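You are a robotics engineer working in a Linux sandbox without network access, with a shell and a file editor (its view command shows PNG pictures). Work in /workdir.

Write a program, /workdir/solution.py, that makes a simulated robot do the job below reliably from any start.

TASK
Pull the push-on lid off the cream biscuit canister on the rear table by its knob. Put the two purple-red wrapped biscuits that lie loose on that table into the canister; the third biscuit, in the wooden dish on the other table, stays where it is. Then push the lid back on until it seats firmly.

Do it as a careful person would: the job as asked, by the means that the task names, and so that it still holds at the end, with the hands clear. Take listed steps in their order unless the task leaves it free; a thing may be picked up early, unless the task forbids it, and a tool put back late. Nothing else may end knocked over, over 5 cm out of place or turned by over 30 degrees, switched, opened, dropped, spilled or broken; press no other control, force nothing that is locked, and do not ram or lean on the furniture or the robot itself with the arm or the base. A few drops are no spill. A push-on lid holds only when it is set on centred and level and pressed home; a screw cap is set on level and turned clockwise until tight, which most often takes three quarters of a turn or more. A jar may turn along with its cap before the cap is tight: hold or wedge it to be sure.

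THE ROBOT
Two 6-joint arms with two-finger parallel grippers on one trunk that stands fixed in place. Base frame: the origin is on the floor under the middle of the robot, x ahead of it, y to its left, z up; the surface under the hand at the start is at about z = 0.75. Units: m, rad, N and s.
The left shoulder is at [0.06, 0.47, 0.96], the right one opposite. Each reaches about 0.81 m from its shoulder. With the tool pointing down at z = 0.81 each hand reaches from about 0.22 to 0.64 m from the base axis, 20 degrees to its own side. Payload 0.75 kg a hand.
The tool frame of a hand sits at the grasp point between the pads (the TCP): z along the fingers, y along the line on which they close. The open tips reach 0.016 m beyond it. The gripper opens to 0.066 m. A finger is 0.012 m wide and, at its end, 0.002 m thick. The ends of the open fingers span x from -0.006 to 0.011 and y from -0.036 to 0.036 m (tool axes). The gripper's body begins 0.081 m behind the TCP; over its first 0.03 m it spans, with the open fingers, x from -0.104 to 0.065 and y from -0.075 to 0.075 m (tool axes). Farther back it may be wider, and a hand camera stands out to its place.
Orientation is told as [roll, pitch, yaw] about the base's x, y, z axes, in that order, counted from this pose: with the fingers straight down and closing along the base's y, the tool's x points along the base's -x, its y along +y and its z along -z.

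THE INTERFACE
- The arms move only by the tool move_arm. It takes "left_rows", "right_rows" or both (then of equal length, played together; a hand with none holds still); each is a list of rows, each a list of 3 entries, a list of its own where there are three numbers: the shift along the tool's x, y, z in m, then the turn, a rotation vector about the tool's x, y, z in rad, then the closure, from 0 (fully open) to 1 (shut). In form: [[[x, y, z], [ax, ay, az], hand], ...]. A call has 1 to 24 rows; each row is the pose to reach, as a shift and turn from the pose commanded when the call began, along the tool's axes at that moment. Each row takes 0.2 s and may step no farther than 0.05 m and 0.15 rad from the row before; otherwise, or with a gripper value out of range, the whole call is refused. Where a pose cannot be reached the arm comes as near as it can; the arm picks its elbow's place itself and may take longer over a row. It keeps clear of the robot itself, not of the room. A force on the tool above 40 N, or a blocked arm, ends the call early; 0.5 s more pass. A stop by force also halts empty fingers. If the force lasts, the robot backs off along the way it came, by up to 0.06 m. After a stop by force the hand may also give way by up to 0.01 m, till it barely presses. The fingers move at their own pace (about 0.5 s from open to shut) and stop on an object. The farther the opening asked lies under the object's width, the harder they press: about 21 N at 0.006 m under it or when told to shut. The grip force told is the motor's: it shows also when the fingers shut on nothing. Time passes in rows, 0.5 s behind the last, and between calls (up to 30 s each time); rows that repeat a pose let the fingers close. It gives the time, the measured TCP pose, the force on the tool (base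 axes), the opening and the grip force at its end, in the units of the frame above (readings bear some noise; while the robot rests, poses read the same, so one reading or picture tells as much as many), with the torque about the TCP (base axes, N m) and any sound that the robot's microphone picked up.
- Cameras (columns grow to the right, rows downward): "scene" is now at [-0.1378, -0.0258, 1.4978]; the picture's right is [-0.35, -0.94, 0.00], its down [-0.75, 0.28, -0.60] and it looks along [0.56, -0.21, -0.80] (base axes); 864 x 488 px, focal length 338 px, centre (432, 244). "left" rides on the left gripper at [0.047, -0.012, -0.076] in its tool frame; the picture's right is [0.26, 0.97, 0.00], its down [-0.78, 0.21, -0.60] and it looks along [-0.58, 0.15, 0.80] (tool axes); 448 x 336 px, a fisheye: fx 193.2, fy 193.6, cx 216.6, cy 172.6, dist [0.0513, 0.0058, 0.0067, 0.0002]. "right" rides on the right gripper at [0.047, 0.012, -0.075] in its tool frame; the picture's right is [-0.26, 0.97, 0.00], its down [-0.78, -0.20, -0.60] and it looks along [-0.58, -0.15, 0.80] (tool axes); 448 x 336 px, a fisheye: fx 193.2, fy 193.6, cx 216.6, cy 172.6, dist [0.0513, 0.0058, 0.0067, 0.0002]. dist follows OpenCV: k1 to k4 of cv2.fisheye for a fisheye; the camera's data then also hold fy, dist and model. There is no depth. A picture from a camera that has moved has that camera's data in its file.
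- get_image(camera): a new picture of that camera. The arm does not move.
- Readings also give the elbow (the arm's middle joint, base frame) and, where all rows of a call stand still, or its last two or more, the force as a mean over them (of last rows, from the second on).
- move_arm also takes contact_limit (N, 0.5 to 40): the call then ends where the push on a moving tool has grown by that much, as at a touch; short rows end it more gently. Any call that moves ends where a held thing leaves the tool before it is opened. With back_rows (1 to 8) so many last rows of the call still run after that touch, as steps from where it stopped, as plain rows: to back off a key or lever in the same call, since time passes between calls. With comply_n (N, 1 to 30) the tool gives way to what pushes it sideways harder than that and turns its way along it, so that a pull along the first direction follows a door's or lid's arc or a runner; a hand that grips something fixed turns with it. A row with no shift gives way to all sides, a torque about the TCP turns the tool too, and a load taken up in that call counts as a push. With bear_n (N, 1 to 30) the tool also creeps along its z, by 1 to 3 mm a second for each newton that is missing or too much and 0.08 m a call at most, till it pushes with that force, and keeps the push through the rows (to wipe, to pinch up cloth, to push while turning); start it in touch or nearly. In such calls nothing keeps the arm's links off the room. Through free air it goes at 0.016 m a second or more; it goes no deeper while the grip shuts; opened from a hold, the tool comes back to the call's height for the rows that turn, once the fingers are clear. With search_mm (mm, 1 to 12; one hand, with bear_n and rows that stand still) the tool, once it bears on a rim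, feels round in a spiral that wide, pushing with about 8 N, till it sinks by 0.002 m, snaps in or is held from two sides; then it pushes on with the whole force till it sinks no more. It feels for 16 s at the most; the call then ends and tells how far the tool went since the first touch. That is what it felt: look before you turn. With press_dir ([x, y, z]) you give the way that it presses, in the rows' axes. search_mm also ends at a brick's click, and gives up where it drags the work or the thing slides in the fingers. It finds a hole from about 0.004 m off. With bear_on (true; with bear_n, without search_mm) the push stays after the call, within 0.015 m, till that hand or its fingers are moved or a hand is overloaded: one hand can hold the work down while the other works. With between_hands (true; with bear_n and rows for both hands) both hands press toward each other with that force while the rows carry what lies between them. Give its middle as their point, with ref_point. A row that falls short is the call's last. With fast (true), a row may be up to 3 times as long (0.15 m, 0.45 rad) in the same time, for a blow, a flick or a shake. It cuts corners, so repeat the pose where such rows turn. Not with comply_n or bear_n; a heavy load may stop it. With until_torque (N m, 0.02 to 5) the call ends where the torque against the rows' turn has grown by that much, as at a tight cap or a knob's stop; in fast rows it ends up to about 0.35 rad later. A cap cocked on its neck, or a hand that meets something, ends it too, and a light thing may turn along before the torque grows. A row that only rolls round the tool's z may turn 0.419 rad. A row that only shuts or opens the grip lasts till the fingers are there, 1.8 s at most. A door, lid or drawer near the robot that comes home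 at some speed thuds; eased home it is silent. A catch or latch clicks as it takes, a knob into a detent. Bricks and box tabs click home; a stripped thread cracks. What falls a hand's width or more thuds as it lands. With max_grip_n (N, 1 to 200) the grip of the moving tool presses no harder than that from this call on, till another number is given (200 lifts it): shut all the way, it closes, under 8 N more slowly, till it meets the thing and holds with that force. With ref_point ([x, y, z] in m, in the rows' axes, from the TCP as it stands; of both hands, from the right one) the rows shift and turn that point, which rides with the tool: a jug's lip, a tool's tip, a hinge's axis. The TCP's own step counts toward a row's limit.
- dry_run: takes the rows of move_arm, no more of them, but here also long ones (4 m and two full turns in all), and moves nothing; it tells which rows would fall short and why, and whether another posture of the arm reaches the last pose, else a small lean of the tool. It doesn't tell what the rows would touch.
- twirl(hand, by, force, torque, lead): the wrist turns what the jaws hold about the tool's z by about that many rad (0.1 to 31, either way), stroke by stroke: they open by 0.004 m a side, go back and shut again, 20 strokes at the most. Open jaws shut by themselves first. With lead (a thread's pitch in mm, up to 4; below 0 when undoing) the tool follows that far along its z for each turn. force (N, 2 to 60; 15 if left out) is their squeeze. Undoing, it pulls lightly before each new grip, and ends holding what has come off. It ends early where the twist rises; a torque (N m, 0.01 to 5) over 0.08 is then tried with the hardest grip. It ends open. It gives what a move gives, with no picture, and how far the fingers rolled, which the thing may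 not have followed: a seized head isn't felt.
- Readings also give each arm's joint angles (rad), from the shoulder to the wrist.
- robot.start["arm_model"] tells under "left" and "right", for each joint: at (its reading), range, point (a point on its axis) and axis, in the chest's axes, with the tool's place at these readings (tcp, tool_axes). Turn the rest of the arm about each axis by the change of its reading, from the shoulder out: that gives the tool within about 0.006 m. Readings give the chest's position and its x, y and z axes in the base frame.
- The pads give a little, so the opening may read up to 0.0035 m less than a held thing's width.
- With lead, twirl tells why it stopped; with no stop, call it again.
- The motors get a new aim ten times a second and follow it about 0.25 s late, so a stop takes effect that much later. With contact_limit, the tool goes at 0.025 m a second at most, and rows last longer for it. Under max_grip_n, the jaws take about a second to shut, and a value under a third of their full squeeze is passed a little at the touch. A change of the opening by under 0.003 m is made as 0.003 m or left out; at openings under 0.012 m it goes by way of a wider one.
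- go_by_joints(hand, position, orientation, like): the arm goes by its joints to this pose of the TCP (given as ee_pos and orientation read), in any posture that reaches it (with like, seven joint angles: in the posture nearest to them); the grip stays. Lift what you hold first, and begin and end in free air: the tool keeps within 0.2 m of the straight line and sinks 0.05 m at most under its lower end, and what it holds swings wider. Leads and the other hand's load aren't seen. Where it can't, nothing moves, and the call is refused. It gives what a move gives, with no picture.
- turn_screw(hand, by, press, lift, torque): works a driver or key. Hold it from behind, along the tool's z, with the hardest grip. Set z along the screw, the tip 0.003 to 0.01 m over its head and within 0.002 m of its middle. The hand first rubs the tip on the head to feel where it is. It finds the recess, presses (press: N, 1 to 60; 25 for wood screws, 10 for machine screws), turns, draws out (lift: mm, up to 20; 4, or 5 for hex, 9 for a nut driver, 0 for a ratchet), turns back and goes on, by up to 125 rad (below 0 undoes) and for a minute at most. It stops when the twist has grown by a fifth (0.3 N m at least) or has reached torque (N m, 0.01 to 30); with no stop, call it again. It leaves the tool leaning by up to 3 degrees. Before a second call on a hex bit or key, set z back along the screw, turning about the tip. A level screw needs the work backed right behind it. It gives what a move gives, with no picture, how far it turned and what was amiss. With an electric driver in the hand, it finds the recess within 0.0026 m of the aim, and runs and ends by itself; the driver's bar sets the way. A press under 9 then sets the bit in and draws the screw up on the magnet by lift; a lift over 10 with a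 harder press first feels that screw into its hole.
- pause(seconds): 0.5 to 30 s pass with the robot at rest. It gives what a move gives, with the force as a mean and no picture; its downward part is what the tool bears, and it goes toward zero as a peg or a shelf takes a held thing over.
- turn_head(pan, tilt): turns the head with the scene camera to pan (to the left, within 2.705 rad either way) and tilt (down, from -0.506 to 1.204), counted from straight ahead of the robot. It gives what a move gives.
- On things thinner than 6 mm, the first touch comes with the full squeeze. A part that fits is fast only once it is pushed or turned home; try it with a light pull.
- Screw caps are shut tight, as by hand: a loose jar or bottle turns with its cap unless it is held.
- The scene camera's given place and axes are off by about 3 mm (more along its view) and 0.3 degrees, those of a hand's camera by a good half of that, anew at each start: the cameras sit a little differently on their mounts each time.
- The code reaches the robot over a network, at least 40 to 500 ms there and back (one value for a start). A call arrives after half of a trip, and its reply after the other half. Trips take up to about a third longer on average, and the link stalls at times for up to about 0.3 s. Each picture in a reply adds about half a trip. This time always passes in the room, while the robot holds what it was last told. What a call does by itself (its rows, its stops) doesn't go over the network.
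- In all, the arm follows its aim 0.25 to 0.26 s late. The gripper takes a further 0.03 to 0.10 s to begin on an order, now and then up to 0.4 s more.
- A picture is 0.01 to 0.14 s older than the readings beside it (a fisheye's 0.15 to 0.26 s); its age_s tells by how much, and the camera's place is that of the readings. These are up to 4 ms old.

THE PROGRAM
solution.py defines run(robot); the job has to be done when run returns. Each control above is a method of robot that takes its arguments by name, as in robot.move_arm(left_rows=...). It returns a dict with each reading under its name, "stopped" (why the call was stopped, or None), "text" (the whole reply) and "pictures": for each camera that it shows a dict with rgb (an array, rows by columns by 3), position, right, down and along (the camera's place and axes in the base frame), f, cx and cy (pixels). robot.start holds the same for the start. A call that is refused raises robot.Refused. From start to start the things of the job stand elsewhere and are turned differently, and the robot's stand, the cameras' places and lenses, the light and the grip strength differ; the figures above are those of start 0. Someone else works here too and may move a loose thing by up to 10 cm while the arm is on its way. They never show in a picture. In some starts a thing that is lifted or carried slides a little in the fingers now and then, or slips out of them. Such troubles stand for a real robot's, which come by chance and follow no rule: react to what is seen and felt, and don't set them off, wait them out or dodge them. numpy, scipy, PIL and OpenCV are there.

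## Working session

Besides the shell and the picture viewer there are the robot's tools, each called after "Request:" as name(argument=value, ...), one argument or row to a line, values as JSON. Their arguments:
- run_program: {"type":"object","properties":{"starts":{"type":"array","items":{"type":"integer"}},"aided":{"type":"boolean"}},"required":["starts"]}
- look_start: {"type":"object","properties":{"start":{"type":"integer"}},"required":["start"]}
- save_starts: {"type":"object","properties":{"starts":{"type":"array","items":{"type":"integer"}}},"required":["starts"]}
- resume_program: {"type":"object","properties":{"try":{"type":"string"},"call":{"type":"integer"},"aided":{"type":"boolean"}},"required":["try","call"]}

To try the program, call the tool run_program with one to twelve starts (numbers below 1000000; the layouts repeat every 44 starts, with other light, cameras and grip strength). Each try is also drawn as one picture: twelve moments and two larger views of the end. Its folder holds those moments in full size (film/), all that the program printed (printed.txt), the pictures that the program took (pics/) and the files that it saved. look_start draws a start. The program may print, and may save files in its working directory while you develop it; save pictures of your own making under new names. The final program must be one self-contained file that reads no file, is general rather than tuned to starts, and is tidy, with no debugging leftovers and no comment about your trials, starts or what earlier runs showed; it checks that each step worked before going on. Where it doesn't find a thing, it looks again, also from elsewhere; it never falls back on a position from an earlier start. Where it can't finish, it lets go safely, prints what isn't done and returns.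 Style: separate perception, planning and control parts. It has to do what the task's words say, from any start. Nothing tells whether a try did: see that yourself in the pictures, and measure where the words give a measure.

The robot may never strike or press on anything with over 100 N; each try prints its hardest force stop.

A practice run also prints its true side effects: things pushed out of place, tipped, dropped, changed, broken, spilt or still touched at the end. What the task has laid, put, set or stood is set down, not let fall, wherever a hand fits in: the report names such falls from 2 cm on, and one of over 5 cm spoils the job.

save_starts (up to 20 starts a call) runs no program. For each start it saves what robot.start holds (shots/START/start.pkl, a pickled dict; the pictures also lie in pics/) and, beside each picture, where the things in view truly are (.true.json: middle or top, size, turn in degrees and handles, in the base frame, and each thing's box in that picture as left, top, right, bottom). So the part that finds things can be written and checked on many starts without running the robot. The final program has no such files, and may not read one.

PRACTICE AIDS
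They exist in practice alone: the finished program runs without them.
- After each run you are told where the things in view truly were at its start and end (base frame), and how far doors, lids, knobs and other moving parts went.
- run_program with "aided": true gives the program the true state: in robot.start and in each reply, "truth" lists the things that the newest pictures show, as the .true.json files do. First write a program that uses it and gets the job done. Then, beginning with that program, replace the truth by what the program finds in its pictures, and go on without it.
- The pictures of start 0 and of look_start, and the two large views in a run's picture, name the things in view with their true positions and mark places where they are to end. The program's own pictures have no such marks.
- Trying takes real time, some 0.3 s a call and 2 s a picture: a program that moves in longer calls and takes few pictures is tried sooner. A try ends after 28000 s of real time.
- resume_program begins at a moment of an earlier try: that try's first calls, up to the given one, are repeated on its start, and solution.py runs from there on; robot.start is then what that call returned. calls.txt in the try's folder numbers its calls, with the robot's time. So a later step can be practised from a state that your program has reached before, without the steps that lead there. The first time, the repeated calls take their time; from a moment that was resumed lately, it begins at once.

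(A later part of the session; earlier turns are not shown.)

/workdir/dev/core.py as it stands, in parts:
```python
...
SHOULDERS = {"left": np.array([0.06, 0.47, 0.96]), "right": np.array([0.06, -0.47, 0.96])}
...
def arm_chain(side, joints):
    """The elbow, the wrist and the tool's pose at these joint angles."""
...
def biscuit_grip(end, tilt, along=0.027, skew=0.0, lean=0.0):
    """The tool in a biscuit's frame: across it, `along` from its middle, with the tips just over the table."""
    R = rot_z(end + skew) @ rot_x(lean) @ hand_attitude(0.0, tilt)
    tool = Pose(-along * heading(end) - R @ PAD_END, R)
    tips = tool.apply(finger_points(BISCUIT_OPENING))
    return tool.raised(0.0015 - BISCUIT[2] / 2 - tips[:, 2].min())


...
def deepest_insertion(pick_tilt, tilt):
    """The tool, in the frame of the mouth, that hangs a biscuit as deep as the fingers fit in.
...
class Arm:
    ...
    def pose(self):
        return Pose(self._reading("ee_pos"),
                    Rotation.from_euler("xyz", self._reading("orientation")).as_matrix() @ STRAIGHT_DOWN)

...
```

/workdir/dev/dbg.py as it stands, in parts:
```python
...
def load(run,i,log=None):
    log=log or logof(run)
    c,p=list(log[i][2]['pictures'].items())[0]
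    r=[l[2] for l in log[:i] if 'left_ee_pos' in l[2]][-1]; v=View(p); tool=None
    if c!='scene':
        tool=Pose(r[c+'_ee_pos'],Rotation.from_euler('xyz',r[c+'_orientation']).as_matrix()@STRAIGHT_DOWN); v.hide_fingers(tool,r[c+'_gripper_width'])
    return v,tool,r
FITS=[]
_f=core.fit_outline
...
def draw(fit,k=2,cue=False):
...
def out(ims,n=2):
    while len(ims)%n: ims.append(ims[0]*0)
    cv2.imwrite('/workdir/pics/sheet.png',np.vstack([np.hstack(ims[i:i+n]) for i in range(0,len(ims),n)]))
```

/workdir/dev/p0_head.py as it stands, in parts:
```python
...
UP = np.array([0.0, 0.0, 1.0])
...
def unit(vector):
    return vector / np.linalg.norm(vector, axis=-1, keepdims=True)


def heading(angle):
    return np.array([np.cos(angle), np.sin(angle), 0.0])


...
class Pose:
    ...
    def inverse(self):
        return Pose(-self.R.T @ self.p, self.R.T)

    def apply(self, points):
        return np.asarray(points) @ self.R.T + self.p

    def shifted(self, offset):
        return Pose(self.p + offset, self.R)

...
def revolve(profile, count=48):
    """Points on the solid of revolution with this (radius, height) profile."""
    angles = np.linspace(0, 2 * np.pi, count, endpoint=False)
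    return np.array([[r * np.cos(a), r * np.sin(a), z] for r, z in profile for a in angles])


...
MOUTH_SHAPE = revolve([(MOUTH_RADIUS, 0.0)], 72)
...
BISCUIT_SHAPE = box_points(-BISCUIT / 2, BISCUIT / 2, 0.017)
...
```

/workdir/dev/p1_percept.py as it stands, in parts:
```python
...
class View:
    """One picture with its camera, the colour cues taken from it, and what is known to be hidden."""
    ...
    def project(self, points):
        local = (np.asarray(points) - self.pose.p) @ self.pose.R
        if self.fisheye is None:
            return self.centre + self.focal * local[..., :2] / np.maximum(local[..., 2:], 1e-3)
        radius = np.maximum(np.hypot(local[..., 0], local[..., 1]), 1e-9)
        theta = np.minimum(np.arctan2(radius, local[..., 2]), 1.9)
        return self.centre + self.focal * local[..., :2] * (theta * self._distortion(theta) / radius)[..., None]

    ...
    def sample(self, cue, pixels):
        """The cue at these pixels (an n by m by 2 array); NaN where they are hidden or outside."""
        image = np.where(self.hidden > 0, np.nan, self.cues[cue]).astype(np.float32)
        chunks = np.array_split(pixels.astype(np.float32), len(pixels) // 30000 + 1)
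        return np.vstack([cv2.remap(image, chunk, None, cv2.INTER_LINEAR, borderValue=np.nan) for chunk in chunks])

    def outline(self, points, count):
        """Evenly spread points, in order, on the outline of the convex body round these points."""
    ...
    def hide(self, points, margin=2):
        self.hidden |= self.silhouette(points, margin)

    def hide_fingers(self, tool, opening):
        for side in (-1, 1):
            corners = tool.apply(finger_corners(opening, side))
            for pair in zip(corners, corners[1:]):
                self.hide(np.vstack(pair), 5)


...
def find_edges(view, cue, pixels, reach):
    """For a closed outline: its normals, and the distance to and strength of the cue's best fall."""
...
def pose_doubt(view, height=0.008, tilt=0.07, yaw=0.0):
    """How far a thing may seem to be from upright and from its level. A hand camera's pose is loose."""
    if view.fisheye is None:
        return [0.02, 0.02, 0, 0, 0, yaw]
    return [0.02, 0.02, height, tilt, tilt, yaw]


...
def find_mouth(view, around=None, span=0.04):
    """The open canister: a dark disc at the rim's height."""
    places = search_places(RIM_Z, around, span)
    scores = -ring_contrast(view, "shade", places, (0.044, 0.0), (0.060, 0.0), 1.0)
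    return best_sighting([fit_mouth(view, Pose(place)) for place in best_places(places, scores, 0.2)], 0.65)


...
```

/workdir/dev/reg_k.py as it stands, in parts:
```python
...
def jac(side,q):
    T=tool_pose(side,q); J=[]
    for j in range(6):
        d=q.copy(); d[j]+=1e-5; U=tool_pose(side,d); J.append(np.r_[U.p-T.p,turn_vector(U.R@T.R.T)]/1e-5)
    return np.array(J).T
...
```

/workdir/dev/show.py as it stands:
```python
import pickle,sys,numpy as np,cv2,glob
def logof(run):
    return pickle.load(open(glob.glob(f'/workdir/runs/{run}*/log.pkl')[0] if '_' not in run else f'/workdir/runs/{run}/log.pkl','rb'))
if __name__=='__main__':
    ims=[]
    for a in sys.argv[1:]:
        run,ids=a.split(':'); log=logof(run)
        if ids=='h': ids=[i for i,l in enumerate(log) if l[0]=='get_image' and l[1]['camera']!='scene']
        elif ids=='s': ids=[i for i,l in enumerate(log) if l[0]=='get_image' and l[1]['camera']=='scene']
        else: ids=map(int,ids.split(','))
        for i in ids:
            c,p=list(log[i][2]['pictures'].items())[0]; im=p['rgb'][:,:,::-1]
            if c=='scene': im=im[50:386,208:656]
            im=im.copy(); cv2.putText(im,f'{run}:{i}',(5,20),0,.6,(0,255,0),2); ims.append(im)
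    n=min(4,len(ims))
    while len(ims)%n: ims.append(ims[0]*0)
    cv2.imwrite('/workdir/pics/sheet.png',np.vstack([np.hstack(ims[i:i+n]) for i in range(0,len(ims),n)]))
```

View /workdir/pics/sheet.png

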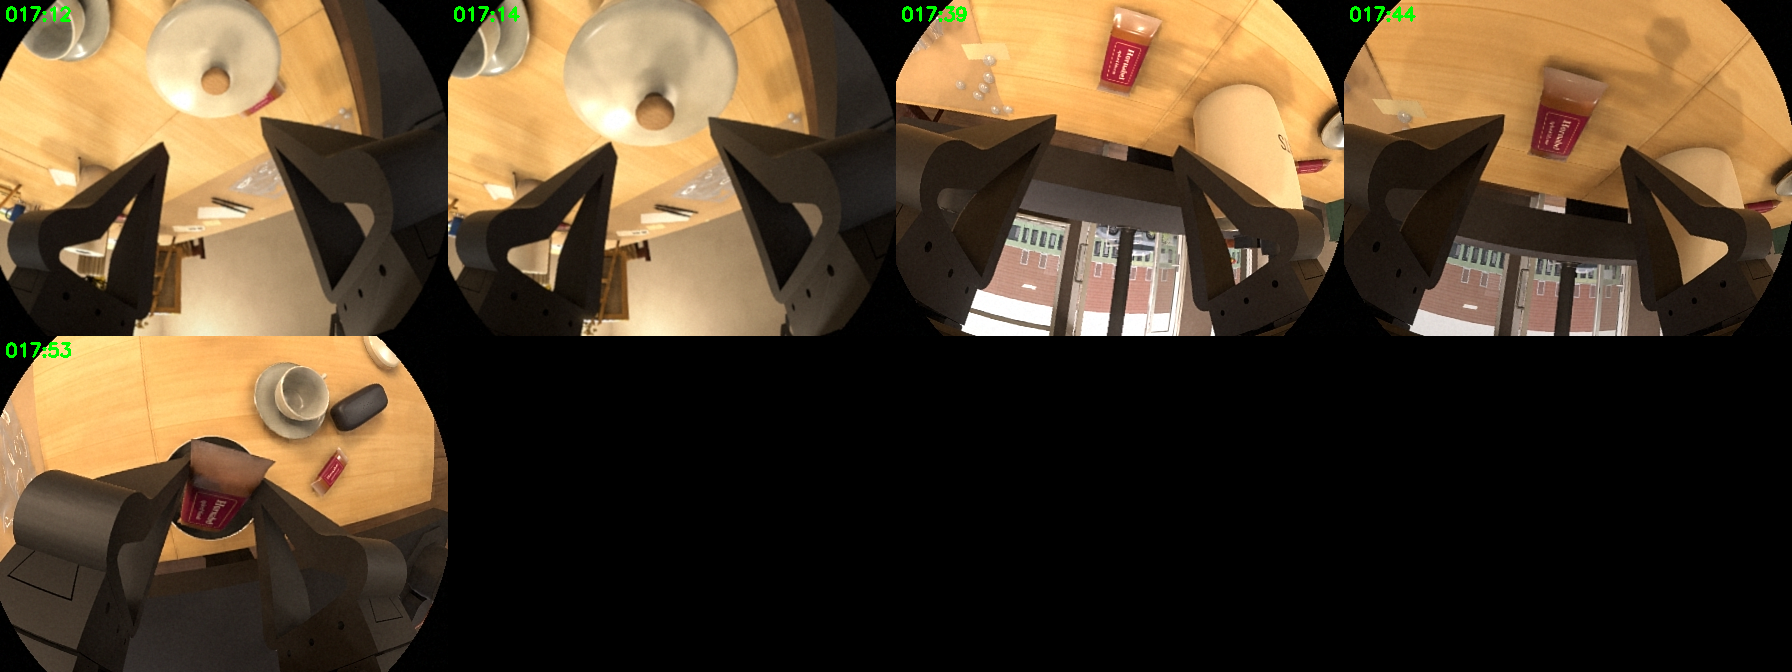

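```bash
cd /workdir/dev && cat > t_vis.py <<'E'
from dbg import *
v,tool,r=load('017',53); cam=tool.inverse()@v.pose
base=View(logof('017')[53][2]['pictures']['left']).hidden.copy()
for pt,tilt in ((.65,.45),(.65,.6),(.65,.9),(.5,.75),(.8,.45),(.8,1.05)):
    g=deepest_insertion(pt,tilt)
    if g is None: continue
    ld=biscuit_grip(0,pt).inverse().apply(BISCUIT_SHAPE)
    print(pt,tilt,g.p,'tip z',g.apply(ld)[:,2].min().round(3))
    for h,back in ((.125,0),(.11,.04),(.11,.06),(.11,.08),(.11,.10),(.07,0),(.05,0),(.03,0),(0.,0)):
        d=unit(g.R[:,0]*[1,1,0]); T=g.shifted(h*UP-back*d)
        v.pose=T@cam; v.hidden=base.copy(); v.hide_fingers(T,.0335); v.hide(T.apply(ld),6)
        px=v.project(v.outline(MOUTH_SHAPE,36)); vis=np.isfinite(v.sample('dark',px[:,None]))[:,0]
        print('  ',h,back,vis.mean().round(2),''.join('#' if x else '.' for x in vis))
E
python t_vis.py
```

```text
0.65 0.45 [ 0.012  0.    -0.018] tip z -0.097
   0.125 0 0.28 ...........#########...........#....
   0.11 0.04 0.47 ######...................###########
   0.11 0.06 0.58 ########...............#############
   0.11 0.08 0.69 ##########...........###############
   0.11 0.1 0.75 ############.........###############
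   0.07 0 0.31 ............########.........###....
   0.05 0 0.44 ##..#........######..........#######
   0.03 0 0.56 ######.......######.........########
   0.0 0 0.58 #######......#####.........#########
0.65 0.6 [ 0.014  0.    -0.012] tip z -0.093
   0.125 0 0.28 ..........##########................
   0.11 0.04 0.31 ###.........................########
   0.11 0.06 0.44 ######....................##########
   0.11 0.08 0.56 ########................############
   0.11 0.1 0.67 ##########............##############
   0.07 0 0.22 ............########................
   0.05 0 0.28 ............########...........##...
   0.03 0 0.36 ...##........#######.........####...
   0.0 0 0.56 ######.......######.........########
0.65 0.9 [ 0.016  0.    -0.002] tip z -0.081
   0.125 0 0.47 ....#################...............
   0.11 0.04 0.28 ..........##########................
   0.11 0.06 0.25 ...........#########................
   0.11 0.08 0.08 .............................###....
   0.11 0.1 0.36 ###.......................##########
   0.07 0 0.28 ...........##########...............
   0.05 0 0.22 ............########................
   0.03 0 0.22 ............########................
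   0.0 0 0.42 ..###........#######..........###.##
0.5 0.75 [ 0.014  0.    -0.006] tip z -0.085
   0.125 0 0.39 .......##############...............
   0.11 0.04 0.08 ...........##..................#....
   0.11 0.06 0.19 #...........................####..##
   0.11 0.08 0.42 #####.....................##########
   0.11 0.1 0.53 #######.................############
   0.07 0 0.25 ...........#########................
   0.05 0 0.22 ............########................
   0.03 0 0.28 ............########...........##...
   0.0 0 0.53 ######.......######..........#######
0.8 0.45 [ 0.016  0.    -0.02 ] tip z -0.102
   0.125 0 0.25 ...........#########................
   0.11 0.04 0.44 ######....................##########
   0.11 0.06 0.56 ########................############
   0.11 0.08 0.67 ##########............##############
   0.11 0.1 0.78 #############........###############
   0.07 0 0.28 ............########..........##....
   0.05 0 0.36 #...#........######..........###..##
   0.03 0 0.53 #####........######.........########
   0.0 0 0.56 ######.......#####.........#########
```

```bash
cd /workdir/dev && cat reg_k.py lib0.py e5.py e6.py; python - <<'E'
import pickle,numpy as np
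np.set_printoptions(precision=1,suppress=True,linewidth=200)
for l in pickle.load(open('../runs/017_start0/lags.pkl','rb')):
    print(l['i'],l['side'][0],int(l['free']),l['n'],'qerr',(l['meas']-l['target'])*1e3,'way',l['way'],'err',l['err']*1e3,'F',l['wrench'][:3])
E
```

```text
import pickle,glob
from core import *
np.set_printoptions(precision=3,suppress=True,linewidth=150)
def jac(side,q):
    T=tool_pose(side,q); J=[]
    for j in range(6):
        d=q.copy(); d[j]+=1e-5; U=tool_pose(side,d); J.append(np.r_[U.p-T.p,turn_vector(U.R@T.R.T)]/1e-5)
    return np.array(J).T
def pose(r,c): return Pose(r[c+'_ee_pos'],Rotation.from_euler('xyz',r[c+'_orientation']).as_matrix()@STRAIGHT_DOWN)
X=[]
for run in ('005_start0','006_start0','007_start0','008_start0','009_start0','011_start0'):
    log=pickle.load(open(f'../runs/{run}/log.pkl','rb')); cmd={s:pose(log[0][2],s) for s in SIDES}
    if log[0][2]['clock']>0: print('resumed',run); continue
    for n,k,r in log[1:]:
        for s in SIDES:
            if s+'_rows' in k:
                row=k[s+'_rows'][-1]; cmd[s]=cmd[s]@Pose(row[0],turn(row[1]))
                if r['stopped']: cmd[s]=pose(r,s); continue
                q=solve_joints(s,pose(r,s)); lag=solve_joints(s,cmd[s])-q
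                tau=jac(s,q).T@np.r_[r[s+'_wrist_force'],r[s+'_ft_torque']]
                e,w,t=arm_chain(s,q); arms=np.diff([SHOULDERS[s],e,w,t.p],axis=0)@heading(q[0])
                X.append((lag,tau,arms))
L,T,A=(np.array(a) for a in zip(*X)); print(len(L))
for j in range(6):
    M=np.c_[T[:,j],A,np.ones(len(L))]; c=np.linalg.lstsq(M,L[:,j],rcond=None)[0]
    print(j,'K',round(-1/c[0],1),'sag',c[1:],'res',(M@c-L[:,j]).std().round(4),'lag sd',L[:,j].std().round(4),'tau sd',T[:,j].std().round(2))
import pickle, time
import numpy as np, cv2
from scipy.spatial.transform import Rotation as Rot
np.set_printoptions(precision=4,suppress=True,linewidth=150)
R0=np.diag([-1.,1,-1])
def rx(a): return Rot.from_rotvec([a,0,0]).as_matrix()
def ry(a): return Rot.from_rotvec([0,a,0]).as_matrix()
def rz(a): return Rot.from_rotvec([0,0,a]).as_matrix()
def rpy2R(o): return Rot.from_euler('xyz',o).as_matrix()@R0
def R2rpy(R): return Rot.from_matrix(R@R0).as_euler('xyz')
def logR(R): return Rot.from_matrix(R).as_rotvec()
def expR(v): return Rot.from_rotvec(v).as_matrix()
SH={'left':np.array([.06,.47,.96]),'right':np.array([.06,-.47,.96])}
SG={'left':-1,'right':1}
def fk(h,q):
    s=SG[h]
    R=rz(s*q[0])@ry(q[1]); p=SH[h]+R@[.0595,0,.3]
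    R=R@ry(q[3]); p=p+R@[0,0,.3]
    R=R@rz(s*q[4])@ry(q[5])@rz(s*q[6])
    return p+R@[0,0,.2],R
def tilted(az,t,flip=False):
    R=rz(az)@ry(-t)@R0
    return R@rz(np.pi) if flip else R
class Bot:
    def __init__(s,robot):
        s.r=robot; s.last=robot.start; s.log=[('start',{},robot.start)]
        s.cmd={h:s.pose(h) for h in SH}; s.g={h:1-s.last[h+'_gripper_width']/.066 for h in SH}
        s.g={h:float(np.clip(v,0,1)) for h,v in s.g.items()}
    def pose(s,h): return np.array(s.last[h+'_ee_pos']),rpy2R(s.last[h+'_orientation'])
    def call(s,name,tag='',**k):
        r=getattr(s.r,name)(**k)
        s.log.append((name+':'+tag,k,r))
        if 'left_ee_pos' in r: s.last=r
        return r
    def show(s,h,tag):
        r=s.last;p,R=s.pose(h)
        print(len(s.log)-1,tag,'t',r['clock'],'p',p,'dp',(p-s.cmd[h][0])*1000,'dR',np.degrees(logR(R@s.cmd[h][1].T)).round(1),'F',r[h+'_wrist_force'],'w',r[h+'_gripper_width'],r[h+'_gripper_force'],'stop',r['stopped'],list(r.get('pictures',{})))
    def go(s,h,p=None,R=None,g=None,v=.03,w=.12,hold=0,tag='',**k):
        p0,Ra=s.cmd[h]
        p=p0 if p is None else np.array(p,float); R=Ra if R is None else R
        if g is not None: s.g[h]=g
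        d=Ra.T@(p-p0); rv=logR(Ra.T@R)
        n=int(max(1,np.ceil(np.linalg.norm(d)/v),np.ceil(np.linalg.norm(rv)/w)))
        if n+hold>24:
            s.go(h,(p0+p)/2,Ra@expR(rv/2),v=v,w=w,**k); return s.go(h,p,R,v=v,w=w,hold=hold,tag=tag,**k)
        rows=[[list(map(float,d*f)),list(map(float,rv*f)),s.g[h]] for f in list(np.arange(1,n+1)/n)+[1]*hold]
        r=s.call('move_arm',tag,**{h+'_rows':rows},**k)
        s.cmd[h]=(p,R); s.show(h,tag)
        if r['stopped']: s.cmd[h]=s.pose(h); print(r['text'])
        return r
    def pic(s,c,tag=''):
        r=s.call('get_image',tag,camera=c); return r
    def save(s): pickle.dump(s.log,open('log.pkl','wb'))
def thing(r,n): return [t for t in r['truth'] if t['name']==n]
def state(r,names=('lid','biscuit canister')):
    return [(t['name'][:8],t['centre'],t['tilt']) for t in r['truth'] if t['name'] in names], r.get('heard')
def settle(b,h,p,R,n=2,tag='fix'):
    for i in range(n):
        pm,Rm=b.pose(h); pc,Rc=b.cmd[h]
        b.go(h,pc+(p-pm),R@Rm.T@Rc,tag=tag)
LIM=np.array([[-3.05433, 3.05433], [-1.81514, 1.22173], [0.0, 0.0], [0.03491, 3.10669], [-3.05433, 3.05433], [-1.8326, 2.19911], [-3.05433, 3.05433]])
def ik(h,p,R):
    s=SG[h]; d=p-.2*R[:,2]-SH[h]; az=np.arctan2(d[1],d[0]); r=np.hypot(d[0],d[1])
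    L1=np.hypot(.0595,.3); be=np.arctan2(.0595,.3); c=(d@d-L1*L1-.09)/(.6*L1)
    if abs(c)>1: return None
    ga=np.arccos(c); a1=np.arctan2(r,d[2])-np.arctan2(.3*np.sin(ga),L1+.3*c)
    M=(rz(az)@ry(a1+ga)).T@R
    b=np.arccos(M[2,2]); a=np.arctan2(M[1,2],M[0,2]); cc=np.arctan2(M[2,1],-M[2,0])
    return np.array([s*az,a1-be,0,ga+be,s*a,b,s*cc])
def goj(b,h,p,R,tag='j'):
    q0=np.array(b.last[h+'_joint angles']); q1=ik(h,p,R); print('q',q0,q1)
    n=int(np.ceil(np.abs(q1-q0).max()/1.2))
    for i in range(n):
        p0,Ra=b.cmd[h]; rows=[]
        for f in np.arange(1,25)/24:
            pp,RR=fk(h,q0+(q1-q0)*(i+f)/n)
            rows.append([list(map(float,Ra.T@(pp-p0))),list(map(float,logR(Ra.T@RR))),b.g[h]])
        b.call('move_arm',tag,**{h+'_rows':rows}); b.cmd[h]=(pp,RR); b.show(h,tag)
B=('wrapped biscuit','biscuit canister')
def run(robot):
    b=Bot(robot); h='right'; b.g['left']=1.; b.g[h]=1.
    try:
        c=np.array([.333,.04,.885])
        az=np.arctan2(*(c-SH[h])[1::-1])+.5
        R=tilted(az,.6,True); e=np.array([np.cos(az),np.sin(az),0])
        goj(b,h,c+[0,0,.13]+e*.012,R); settle(b,h,c+[0,0,.13]+e*.012,R,1); print(state(b.last,B)); b.pic(h); b.pic('scene')
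        for i in range(DOWN):
            r=b.go(h,b.cmd[h][0]+[0,0,-.05 if i<2 else -.02],v=.02); print(state(r,B))
        b.pic(h); b.pic('scene')
        r=b.go(h,g=.36,hold=3); print(state(r,B)); b.pic(h)
        r=b.go(h,b.cmd[h][0]+[0,0,.08]); print(state(r,B)); b.pic(h); b.pic('scene')
    finally: b.save()
DOWN=2
def run(robot):
    b=Bot(robot)
    try:
      for h in ('right','left'):
        s=-SG[h]
        p=np.array([.42,.25*s,1.05]); R=tilted(-.55*s,.6)
        q=ik(h,p,R)
        b.call('go_by_joints',hand=h,position=list(p),orientation=list(R2rpy(R)),like=list(q)); b.cmd[h]=(p,R)
        def pr(t): 
            qc=ik(h,*b.cmd[h]); qm=np.array(b.last[h+'_joint angles'])
            print('##',h,t,'%.1f'%b.last['clock'],'e',np.delete((qc-qm)*1000,2).round(0),'dp',((b.pose(h)[0]-b.cmd[h][0])*1000).round(1),b.last[h+'_wrist_force'])
        pr('goj'); b.call('pause',seconds=3); pr('pause')
        def toq(q,n=3,hold=0):
            p0,Ra=b.cmd[h]; q0=ik(h,p0,Ra); rows=[]
            for f in list(np.arange(1,n+1)/n)+[1]*hold:
                pp,RR=fk(h,q0+(q-q0)*f); rows.append([list(map(float,Ra.T@(pp-p0))),list(map(float,logR(Ra.T@RR))),0.])
            b.call('move_arm',**{h+'_rows':rows}); b.cmd[h]=(pp,RR)
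        m=np.array([1,1,0,-1,1,1,1.])
        for d in [.04,.02,-.005,-.005,-.01,-.01,-.01,-.02,-.04,.01,.01,.02,.04]:
            q=q+m*d; toq(q); pr(d)
        b.call('pause',seconds=5); pr('pause')
        q=q-m*.06; toq(q,3,6); pr('hold')
        q=q+m*.06; toq(q,12,0); pr('slow')
        q=q-m*.06; toq(q,2,0); pr('fast')
    finally: b.save()
2 l 1 9 qerr [ 7.  -1.1  4.1 -2.2 -5.3  8.6] way [ 1.  -1.   1.   0.3 -1.   1. ] err [ 0.4  1.8 -0.8] F [13.8 -0.9 11. ]
4 r 1 10 qerr [-1.1  2.7  0.3  4.8 -2.4  1. ] way [-1. -1.  1.  1. -1. -1.] err [ 1.   0.6 -0.9] F [10.9  0.5  5.8]
9 r 1 11 qerr [ 4.4 -6.2 -3.8 -3.9  2.9 -1.9] way [ 1.  1. -1. -1. -1. -1.] err [-1.5  1.2  4.7] F [ -8.3 -17.4  -2.3]
10 r 1 2 qerr [-1.   5.7  3.9 -1.5 -2.7 -0.8] way [-1. -1. -1.  1.  1.  1.] err [ 0.6 -0.5 -4.5] F [-1.1  0.3 -7.8]
11 r 1 1 qerr [-0.9  2.3 -5.5 -1.9  1.2  4.9] way [ 0.7 -1.  -1.   1.   1.   1. ] err [1.2 0.5 0.7] F [ 4.2  9.5 -3.6]
13 r 1 2 qerr [-0.5  3.2 -2.5 -2.1  2.1  4.4] way [-1.  1.  1.  1. -1. -1.] err [ 0.6 -0.1 -1.1] F [1.7 2.2 7.1]
15 r 1 3 qerr [-2.1 -2.8  1.4  6.8 -1.5 -8.8] way [-1.  1.  1. -1. -1. -1.] err [ 0.2 -0.1  1.3] F [1.1 3.7 5.9]
16 r 0 2 qerr [-2.4 -1.3  1.7 -0.9  0.8 -8.5] way [ 1.  1.  1. -1. -1.  1.] err [ 1.1 -1.2  0.1] F [-2.  -3.5  3.3]
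18 r 0 7 qerr [ 0.9 -0.2 11.4 -5.5 -6.3 -2.3] way [ 0. -1. -1. -1.  1.  1.] err [-0.5 -1.7 -3.7] F [ 0.9  1.2 -9. ]
19 r 0 3 qerr [ 0.9  0.2  2.9 -1.6  1.9 -2.8] way [-1. -1. -1.  1.  1.  1.] err [-0.7 -0.8 -1.4] F [ 0.4  0.2 -8.9]
20 r 1 3 qerr [ 0.  -5.3 17.2 -4.4 -8.8 -2.7] way [-0.1 -1.  -1.  -1.   1.   1. ] err [-0.3 -2.2 -2.8] F [ 0.6  0.9 -8.9]
21 r 1 9 qerr [ 4.7 12.4 -9.6 -0.   1.3  0. ] way [-1. -1.  1. -1. -1.  1.] err [ 2.   2.8 -3.1] F [22.2  3.3  1.8]
22 r 1 8 qerr [-4.2 -7.7  8.5 -3.9  5.2  3.4] way [-1.   1.   1.  -0.8 -1.  -0.2] err [-2.6 -3.   1. ] F [3.7 1.1 5.1]
23 r 0 2 qerr [-5.4  3.6 -7.4  7.8  3.8 -6.8] way [ 1.  1. -1.  1. -1. -1.] err [ 1.7 -1.9  0.2] F [-14.9  -0.3   4.5]
24 r 0 1 qerr [ -6.    0.4   2.9   6.2 -10.3  -7.9] way [ 1.  1.  1. -1. -1.  1.] err [ 1.1 -2.5 -0.3] F [2.  0.4 5.1]
25 r 0 1 qerr [-5.8 -0.   2.7  5.1  1.3 -5.8] way [ 1.   1.  -0.7 -1.   1.   1. ] err [-0.9 -2.7 -0.9] F [-14.9  -2.1   2.7]
26 r 0 1 qerr [-5.5  0.5 -3.2 -5.7 -5.3  2. ] way [ 1.  1. -1. -1. -1.  1.] err [ 2.5 -3.2  1.2] F [-9.8 -1.4  3.8]
27 r 0 2 qerr [ -3.4  -0.1   1.6  -3.4 -11.5   6.6] way [ 1.  1.  1.  1. -1. -1.] err [ 1.8 -1.9  0.5] F [ 3.  -1.2  6.4]
28 r 0 1 qerr [-2.7 -7.9  0.2 -2.7  2.7 -1.7] way [ 1.   1.   0.3  1.   1.  -1. ] err [ 0.9 -1.6  4. ] F [-8.8 -1.6  5.4]
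31 r 1 7 qerr [ -4.7  -3.6 -10.1   5.7  15.7  -9.5] way [ 0.3 -1.  -1.  -1.   1.   1. ] err [-0.1 -1.6  4.4] F [-1.  -1.3 -7.6]
32 r 1 7 qerr [ 0.6 -3.9 -6.7 -1.9 -0.8  7.3] way [-1. -1.  1. -1.  1.  1.] err [ 0.2 -0.2  3.5] F [12.9  1.6  7.6]
36 l 1 23 qerr [-1.1 -2.8  0.2 -1.8 -3.5 -2.4] way [-1.  1. -1. -1.  1.  1.] err [-0. -1.  1.] F [-17.4  12.5  -5. ]
38 l 1 4 qerr [-2.1 -3.2  0.6  5.5 -1.2 -0.9] way [ 0.9  1.   1.   1.  -1.   1. ] err [0.2 0.1 0.9] F [ 4.1 -2.1  5.7]
40 l 1 3 qerr [-2.1  1.  -5.5 -1.8  9.5 -3.6] way [-1.  1.  1.  1. -1.  1.] err [-0.9 -1.1  1.3] F [ 3.4 -2.   4.1]
41 l 1 1 qerr [-3.9  1.2  5.   0.9 -7.1 -2.5] way [ 1. -0.  1.  1. -1.  1.] err [-1.5 -0.8 -2. ] F [11.4 -7.3 -0.1]
42 l 1 1 qerr [-3.5  0.6  5.1  1.1 -6.5 -2.3] way [ 1.  -1.  -1.  -0.7  1.   1. ] err [-1.4 -0.6 -1.7] F [-1.5 -0.2 -7. ]
43 l 1 1 qerr [-1.3 -0.2  1.6  2.   1.4 -2.4] way [ 1. -1. -1. -1.  1.  1.] err [-0.9  0.3 -0.2] F [-5.   1.9 -7.4]
45 l 1 2 qerr [-0.2  1.  -3.8 -0.5  3.4 -3.2] way [-1. -1.  1.  1. -1. -1.] err [ 0.3 -0.5  0.5] F [12.4 -9.1 -3. ]
46 l 0 4 qerr [-1.7  0.   1.9  0.4 -5.2  2.7] way [-0.8  1.   1.  -1.  -1.   1. ] err [-0.2 -0.6 -0.7] F [ 3.6 -1.2  4.6]
48 l 0 4 qerr [ -0.4  13.6 -10.9   0.5   5.9   0.1] way [-0.6 -1.  -1.   1.   1.  -1. ] err [ 0.3 -0.4 -3.4] F [-2.9  1.8 -8.4]
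49 l 1 8 qerr [ 1.   4.7 -4.9 -0.7 -0.4  2.6] way [-0.6 -1.  -1.  -1.   1.  -1. ] err [ 1.2 -0.5 -0.8] F [-3.   2.5 -8.9]
50 l 1 7 qerr [ 0.7  7.  -5.  -7.6  5.  -3.2] way [-1. -1.  1.  1. -1. -1.] err [-0.6 -0.7 -2.6] F [  9.8 -20.    4.2]
51 l 1 2 qerr [-0.6 -5.9  3.8  2.6  1.7  4.2] way [-1.  1.  1.  1. -1. -1.] err [-0.5  1.3  1.7] F [ 2.8 -3.5  6.4]
52 l 1 1 qerr [-0.   2.2 -0.7  1.6 -0.2 -4.8] way [-0.4  1.  -1.  -1.  -1.  -1. ] err [ 0.3 -0.1 -0.8] F [-8.1 16.2 -3.8]
```

```bash
cd /workdir/dev && python reg_k.py; python - <<'E'
import pickle,numpy as np
from reg_k import *
L=pickle.load(open('../runs/017_start0/lags.pkl','rb'))
X=[]
for l in L:
    q=l['meas'];s=l['side'];tau=jac(s,q).T@l['wrench']
    e,w,t=arm_chain(s,q); arms=np.diff([SHOULDERS[s],e,w,t.p],axis=0)@heading(q[0])
    X.append((l['cmd']-q,tau,arms))
L,T,A=(np.array(a) for a in zip(*X)); print(len(L))
for j in range(6):
    M=np.c_[T[:,j],A,np.ones(len(L))]; c=np.linalg.lstsq(M,L[:,j],rcond=None)[0]
    print(j,'K',round(-1/c[0],1),'sag',c[1:],'res',(M@c-L[:,j]).std().round(4),'lag sd',L[:,j].std().round(4),'tau sd',T[:,j].std().round(2))
E
```

```text
resumed 006_start0
resumed 007_start0
resumed 008_start0
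resumed 009_start0
resumed 011_start0
16
0 K 285.2 sag [-0.011 -0.418 -0.059  0.126] res 0.0019 lag sd 0.0028 tau sd 0.29
1 K 491.9 sag [ 0.072 -0.524  0.041  0.134] res 0.0069 lag sd 0.0112 tau sd 2.93
2 K 388.9 sag [ 0.064  0.901 -0.357 -0.276] res 0.0049 lag sd 0.0128 tau sd 4.34
3 K 107.0 sag [ 0.006 -0.223  0.201  0.063] res 0.0013 lag sd 0.0066 tau sd 0.14
4 K -332.0 sag [-0.075  0.304  0.14  -0.079] res 0.0054 lag sd 0.0078 tau sd 2.26
5 K 30.6 sag [-0.006  1.358 -0.192 -0.401] res 0.0034 lag sd 0.0113 tau sd 0.03
resumed 006_start0
resumed 007_start0
resumed 008_start0
resumed 009_start0
resumed 011_start0
16
0 K 285.2 sag [-0.011 -0.418 -0.059  0.126] res 0.0019 lag sd 0.0028 tau sd 0.29
1 K 491.9 sag [ 0.072 -0.524  0.041  0.134] res 0.0069 lag sd 0.0112 tau sd 2.93
2 K 388.9 sag [ 0.064  0.901 -0.357 -0.276] res 0.0049 lag sd 0.0128 tau sd 4.34
3 K 107.0 sag [ 0.006 -0.223  0.201  0.063] res 0.0013 lag sd 0.0066 tau sd 0.14
4 K -332.0 sag [-0.075  0.304  0.14  -0.079] res 0.0054 lag sd 0.0078 tau sd 2.26
5 K 30.6 sag [-0.006  1.358 -0.192 -0.401] res 0.0034 lag sd 0.0113 tau sd 0.03
34
0 K 15677.6 sag [ 0.006 -0.043  0.007  0.01 ] res 0.0019 lag sd 0.0022 tau sd 0.51
1 K 218.8 sag [ 0.03  -0.132  0.024  0.009] res 0.0124 lag sd 0.0189 tau sd 2.7
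2 K 489.7 sag [-0.006  0.001  0.001 -0.006] res 0.0048 lag sd 0.0087 tau sd 3.47
3 K 300.1 sag [ 0.004  0.008  0.011 -0.003] res 0.0042 lag sd 0.0043 tau sd 0.26
4 K -14514.1 sag [ 0.01   0.002 -0.029 -0.003] res 0.0062 lag sd 0.0065 tau sd 1.95
5 K 70.0 sag [ 0.012 -0.052  0.005  0.012] res 0.0042 lag sd 0.0046 tau sd 0.04
```

```bash
cd /workdir/dev && python - <<'E'
from dbg import *
v,t,r=load('017',33); v.hidden[:]=0
s=find_mouth(v); im=draw(FITS[0],5); c=(v.project(s.pose.p)*5).astype(int); a=im[c[1]-200:c[1]+300,c[0]-250:c[0]+250]
im=cv2.resize(v.rgb[:,:,::-1].astype(np.uint8),None,fx=5,fy=5,interpolation=cv2.INTER_CUBIC); b=im[c[1]-200:c[1]+300,c[0]-250:c[0]+250]
v,t,r=load('017',53); im=cv2.resize(v.rgb[:,:,::-1].astype(np.uint8),None,fx=4,fy=4,interpolation=cv2.INTER_CUBIC)[350:850,600:1100]
out([a,b,im],3)
E
```

```text
(no output)
```

View /workdir/pics/sheet.png

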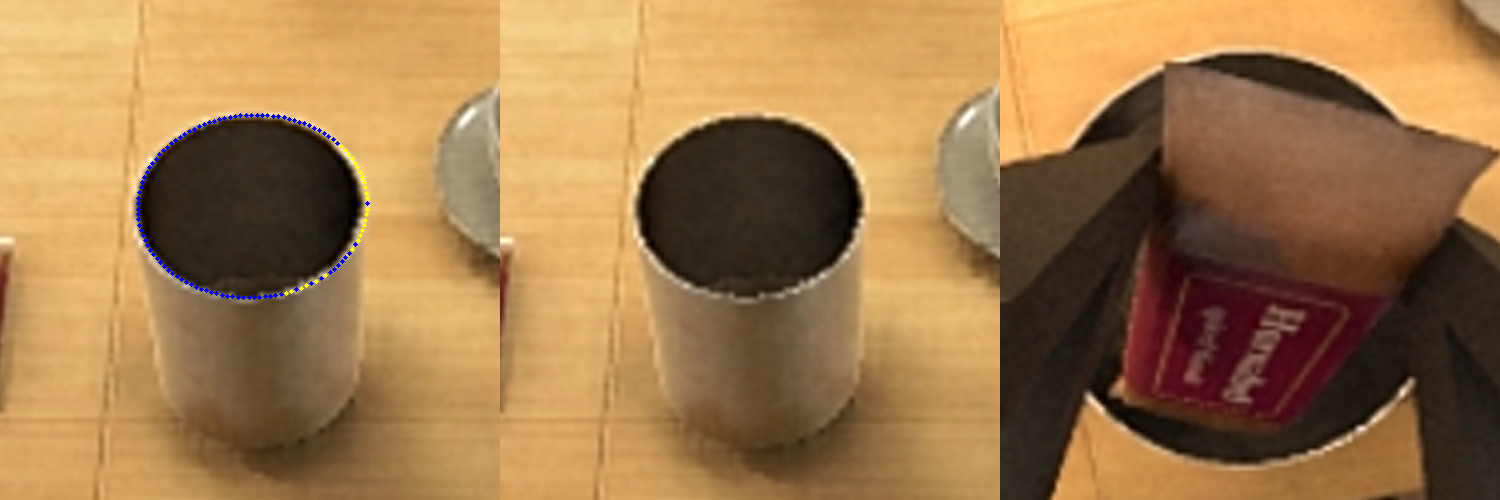

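```bash
cd /workdir/dev && python - <<'E'
from dbg import *
import dbg
v,t,r=load('017',33)
for R in (.049,.0495,.05,.0505,.051,.0515,.052):
    sh=revolve([(R,0)],72); s=dbg._f(v,[(sh,'dark',.1,120)],Pose([.33,.033,.885]),pose_doubt(v),(3,2,2))
    n,g,st,vis=find_edges(v,'dark',v.project(v.outline(s.pose.apply(sh),120)),2)
    print(R,s.pose.p,s.support,g.mean().round(2),g.std().round(2))
E
grep -o '"name": "[a-z ]*canister"[^}]*' -r ../start0/pics/*.json | head -3; ls ../start0/pics ../runs/017_start0; python - <<'E'
import pickle
l=pickle.load(open('/workdir/runs/017_start0/log.pkl','rb'))
for t in l[0][2]['truth']: print(t)
print(l[18][2]['text'])
E
```

```text
0.049 [0.3304 0.0328 0.885 ] 0.9166666666666666 0.53 0.44
0.0495 [0.3303 0.0346 0.885 ] 1.0 0.33 0.2
0.05 [0.3304 0.0343 0.885 ] 1.0 0.14 0.16
0.0505 [0.3304 0.0342 0.885 ] 1.0 -0.06 0.15
0.051 [0.3304 0.0341 0.885 ] 1.0 -0.25 0.15
0.0515 [0.3309 0.0337 0.885 ] 1.0 -0.44 0.24
0.052 [0.3303 0.0325 0.885 ] 0.8083333333333333 -0.65 0.51
../runs/017_start0:
calls.txt
film
film.png
lags.pkl
log.pkl
notes.txt
pics
printed.txt
solution.py

../start0/pics:
000_left.json
000_left.png
000_right.json
000_right.png
000_scene.json
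000_scene.png
{'name': 'biscuit canister', 'centre': [0.333, 0.039, 0.817], 'size': [0.106, 0.106, 0.135], 'yaw': 61.0, 'tilt': 0, 'foot_top_z': [0.75, 0.885]}
{'name': 'wrapped biscuit', 'centre': [0.313, -0.195, 0.758], 'size': [0.094, 0.034, 0.016], 'yaw': -47.0, 'tilt': 0, 'foot_top_z': [0.75, 0.766]}
{'name': 'wrapped biscuit', 'centre': [0.356, 0.191, 0.758], 'size': [0.094, 0.034, 0.016], 'yaw': -179.0, 'tilt': 0, 'foot_top_z': [0.75, 0.766]}
{'name': 'lid', 'centre': [0.333, 0.039, 0.893], 'size': [0.112, 0.112, 0.044], 'yaw': 61.0, 'tilt': 0, 'foot_top_z': [0.871, 0.915], 'handles': [[0.333, 0.039, 0.91]]}
{'name': 'coffee cup', 'centre': [0.453, -0.133, 0.783], 'size': [0.108, 0.082, 0.057], 'yaw': -55.0, 'tilt': 0, 'foot_top_z': [0.755, 0.812]}
{'name': 'saucer', 'centre': [0.446, -0.123, 0.76], 'size': [0.136, 0.133, 0.021], 'yaw': 90.0, 'tilt': 0, 'foot_top_z': [0.75, 0.771]}
{'name': 'glasses case lid', 'centre': [0.438, -0.278, 0.779], 'handles': [[0.464, -0.266, 0.774]], 'moves': 'turns', 'axis': [0.41, -0.91, 0.0], 'pivot': [0.409, -0.291, 0.768], 'now': -0.0, 'shut_open': [0.0, 95.0]}
{'name': 'glasses case', 'centre': [0.438, -0.278, 0.759], 'size': [0.15, 0.06, 0.018], 'yaw': 114.0, 'tilt': 0, 'foot_top_z': [0.75, 0.768]}
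clock: 29.1
left_ee_pos: [0.3792, 0.4729, 1.1509]
left_orientation: [0.002, -0.249, 0.0]
left_wrist_force: [4.4, 0.3, 1.6]
left_mean force: [5.17, -0.19, 1.57]
left_ft_torque: [-0.11, 0.12, 0.01]
left_gripper_width: 0.066
left_gripper_force: 0.0
left_joint angles: [-0.009, -0.26, 0.0, 1.562, 0.0, 1.59, -0.009]
left_elbow: [0.0408, 0.4701, 1.2651]
right_ee_pos: [0.3306, 0.037, 0.9394]
right_orientation: [0.021, -0.431, 1.086]
right_wrist_force: [0.9, 1.2, -9.0]
right_mean force: [0.0, 0.64, -9.1]
right_ft_torque: [0.34, -0.09, 0.0]
right_gripper_width: 0.02
right_gripper_force: 21.0
right_joint angles: [1.072, 0.517, 0.0, 1.293, 0.033, 0.902, -0.033]
right_elbow: [0.1562, -0.2951, 1.192]
right joints allow a turn about the tool's z of: [2.967, -2.967]
chest position: [-0.0, 0.0, 0.96]
chest axes: [[1.0, 0.0, 0.0], [0.0, 1.0, 0.0], [0.0, 0.0, 1.0]]
head pan, tilt: [0.0, 0.948]
heard: pop
```

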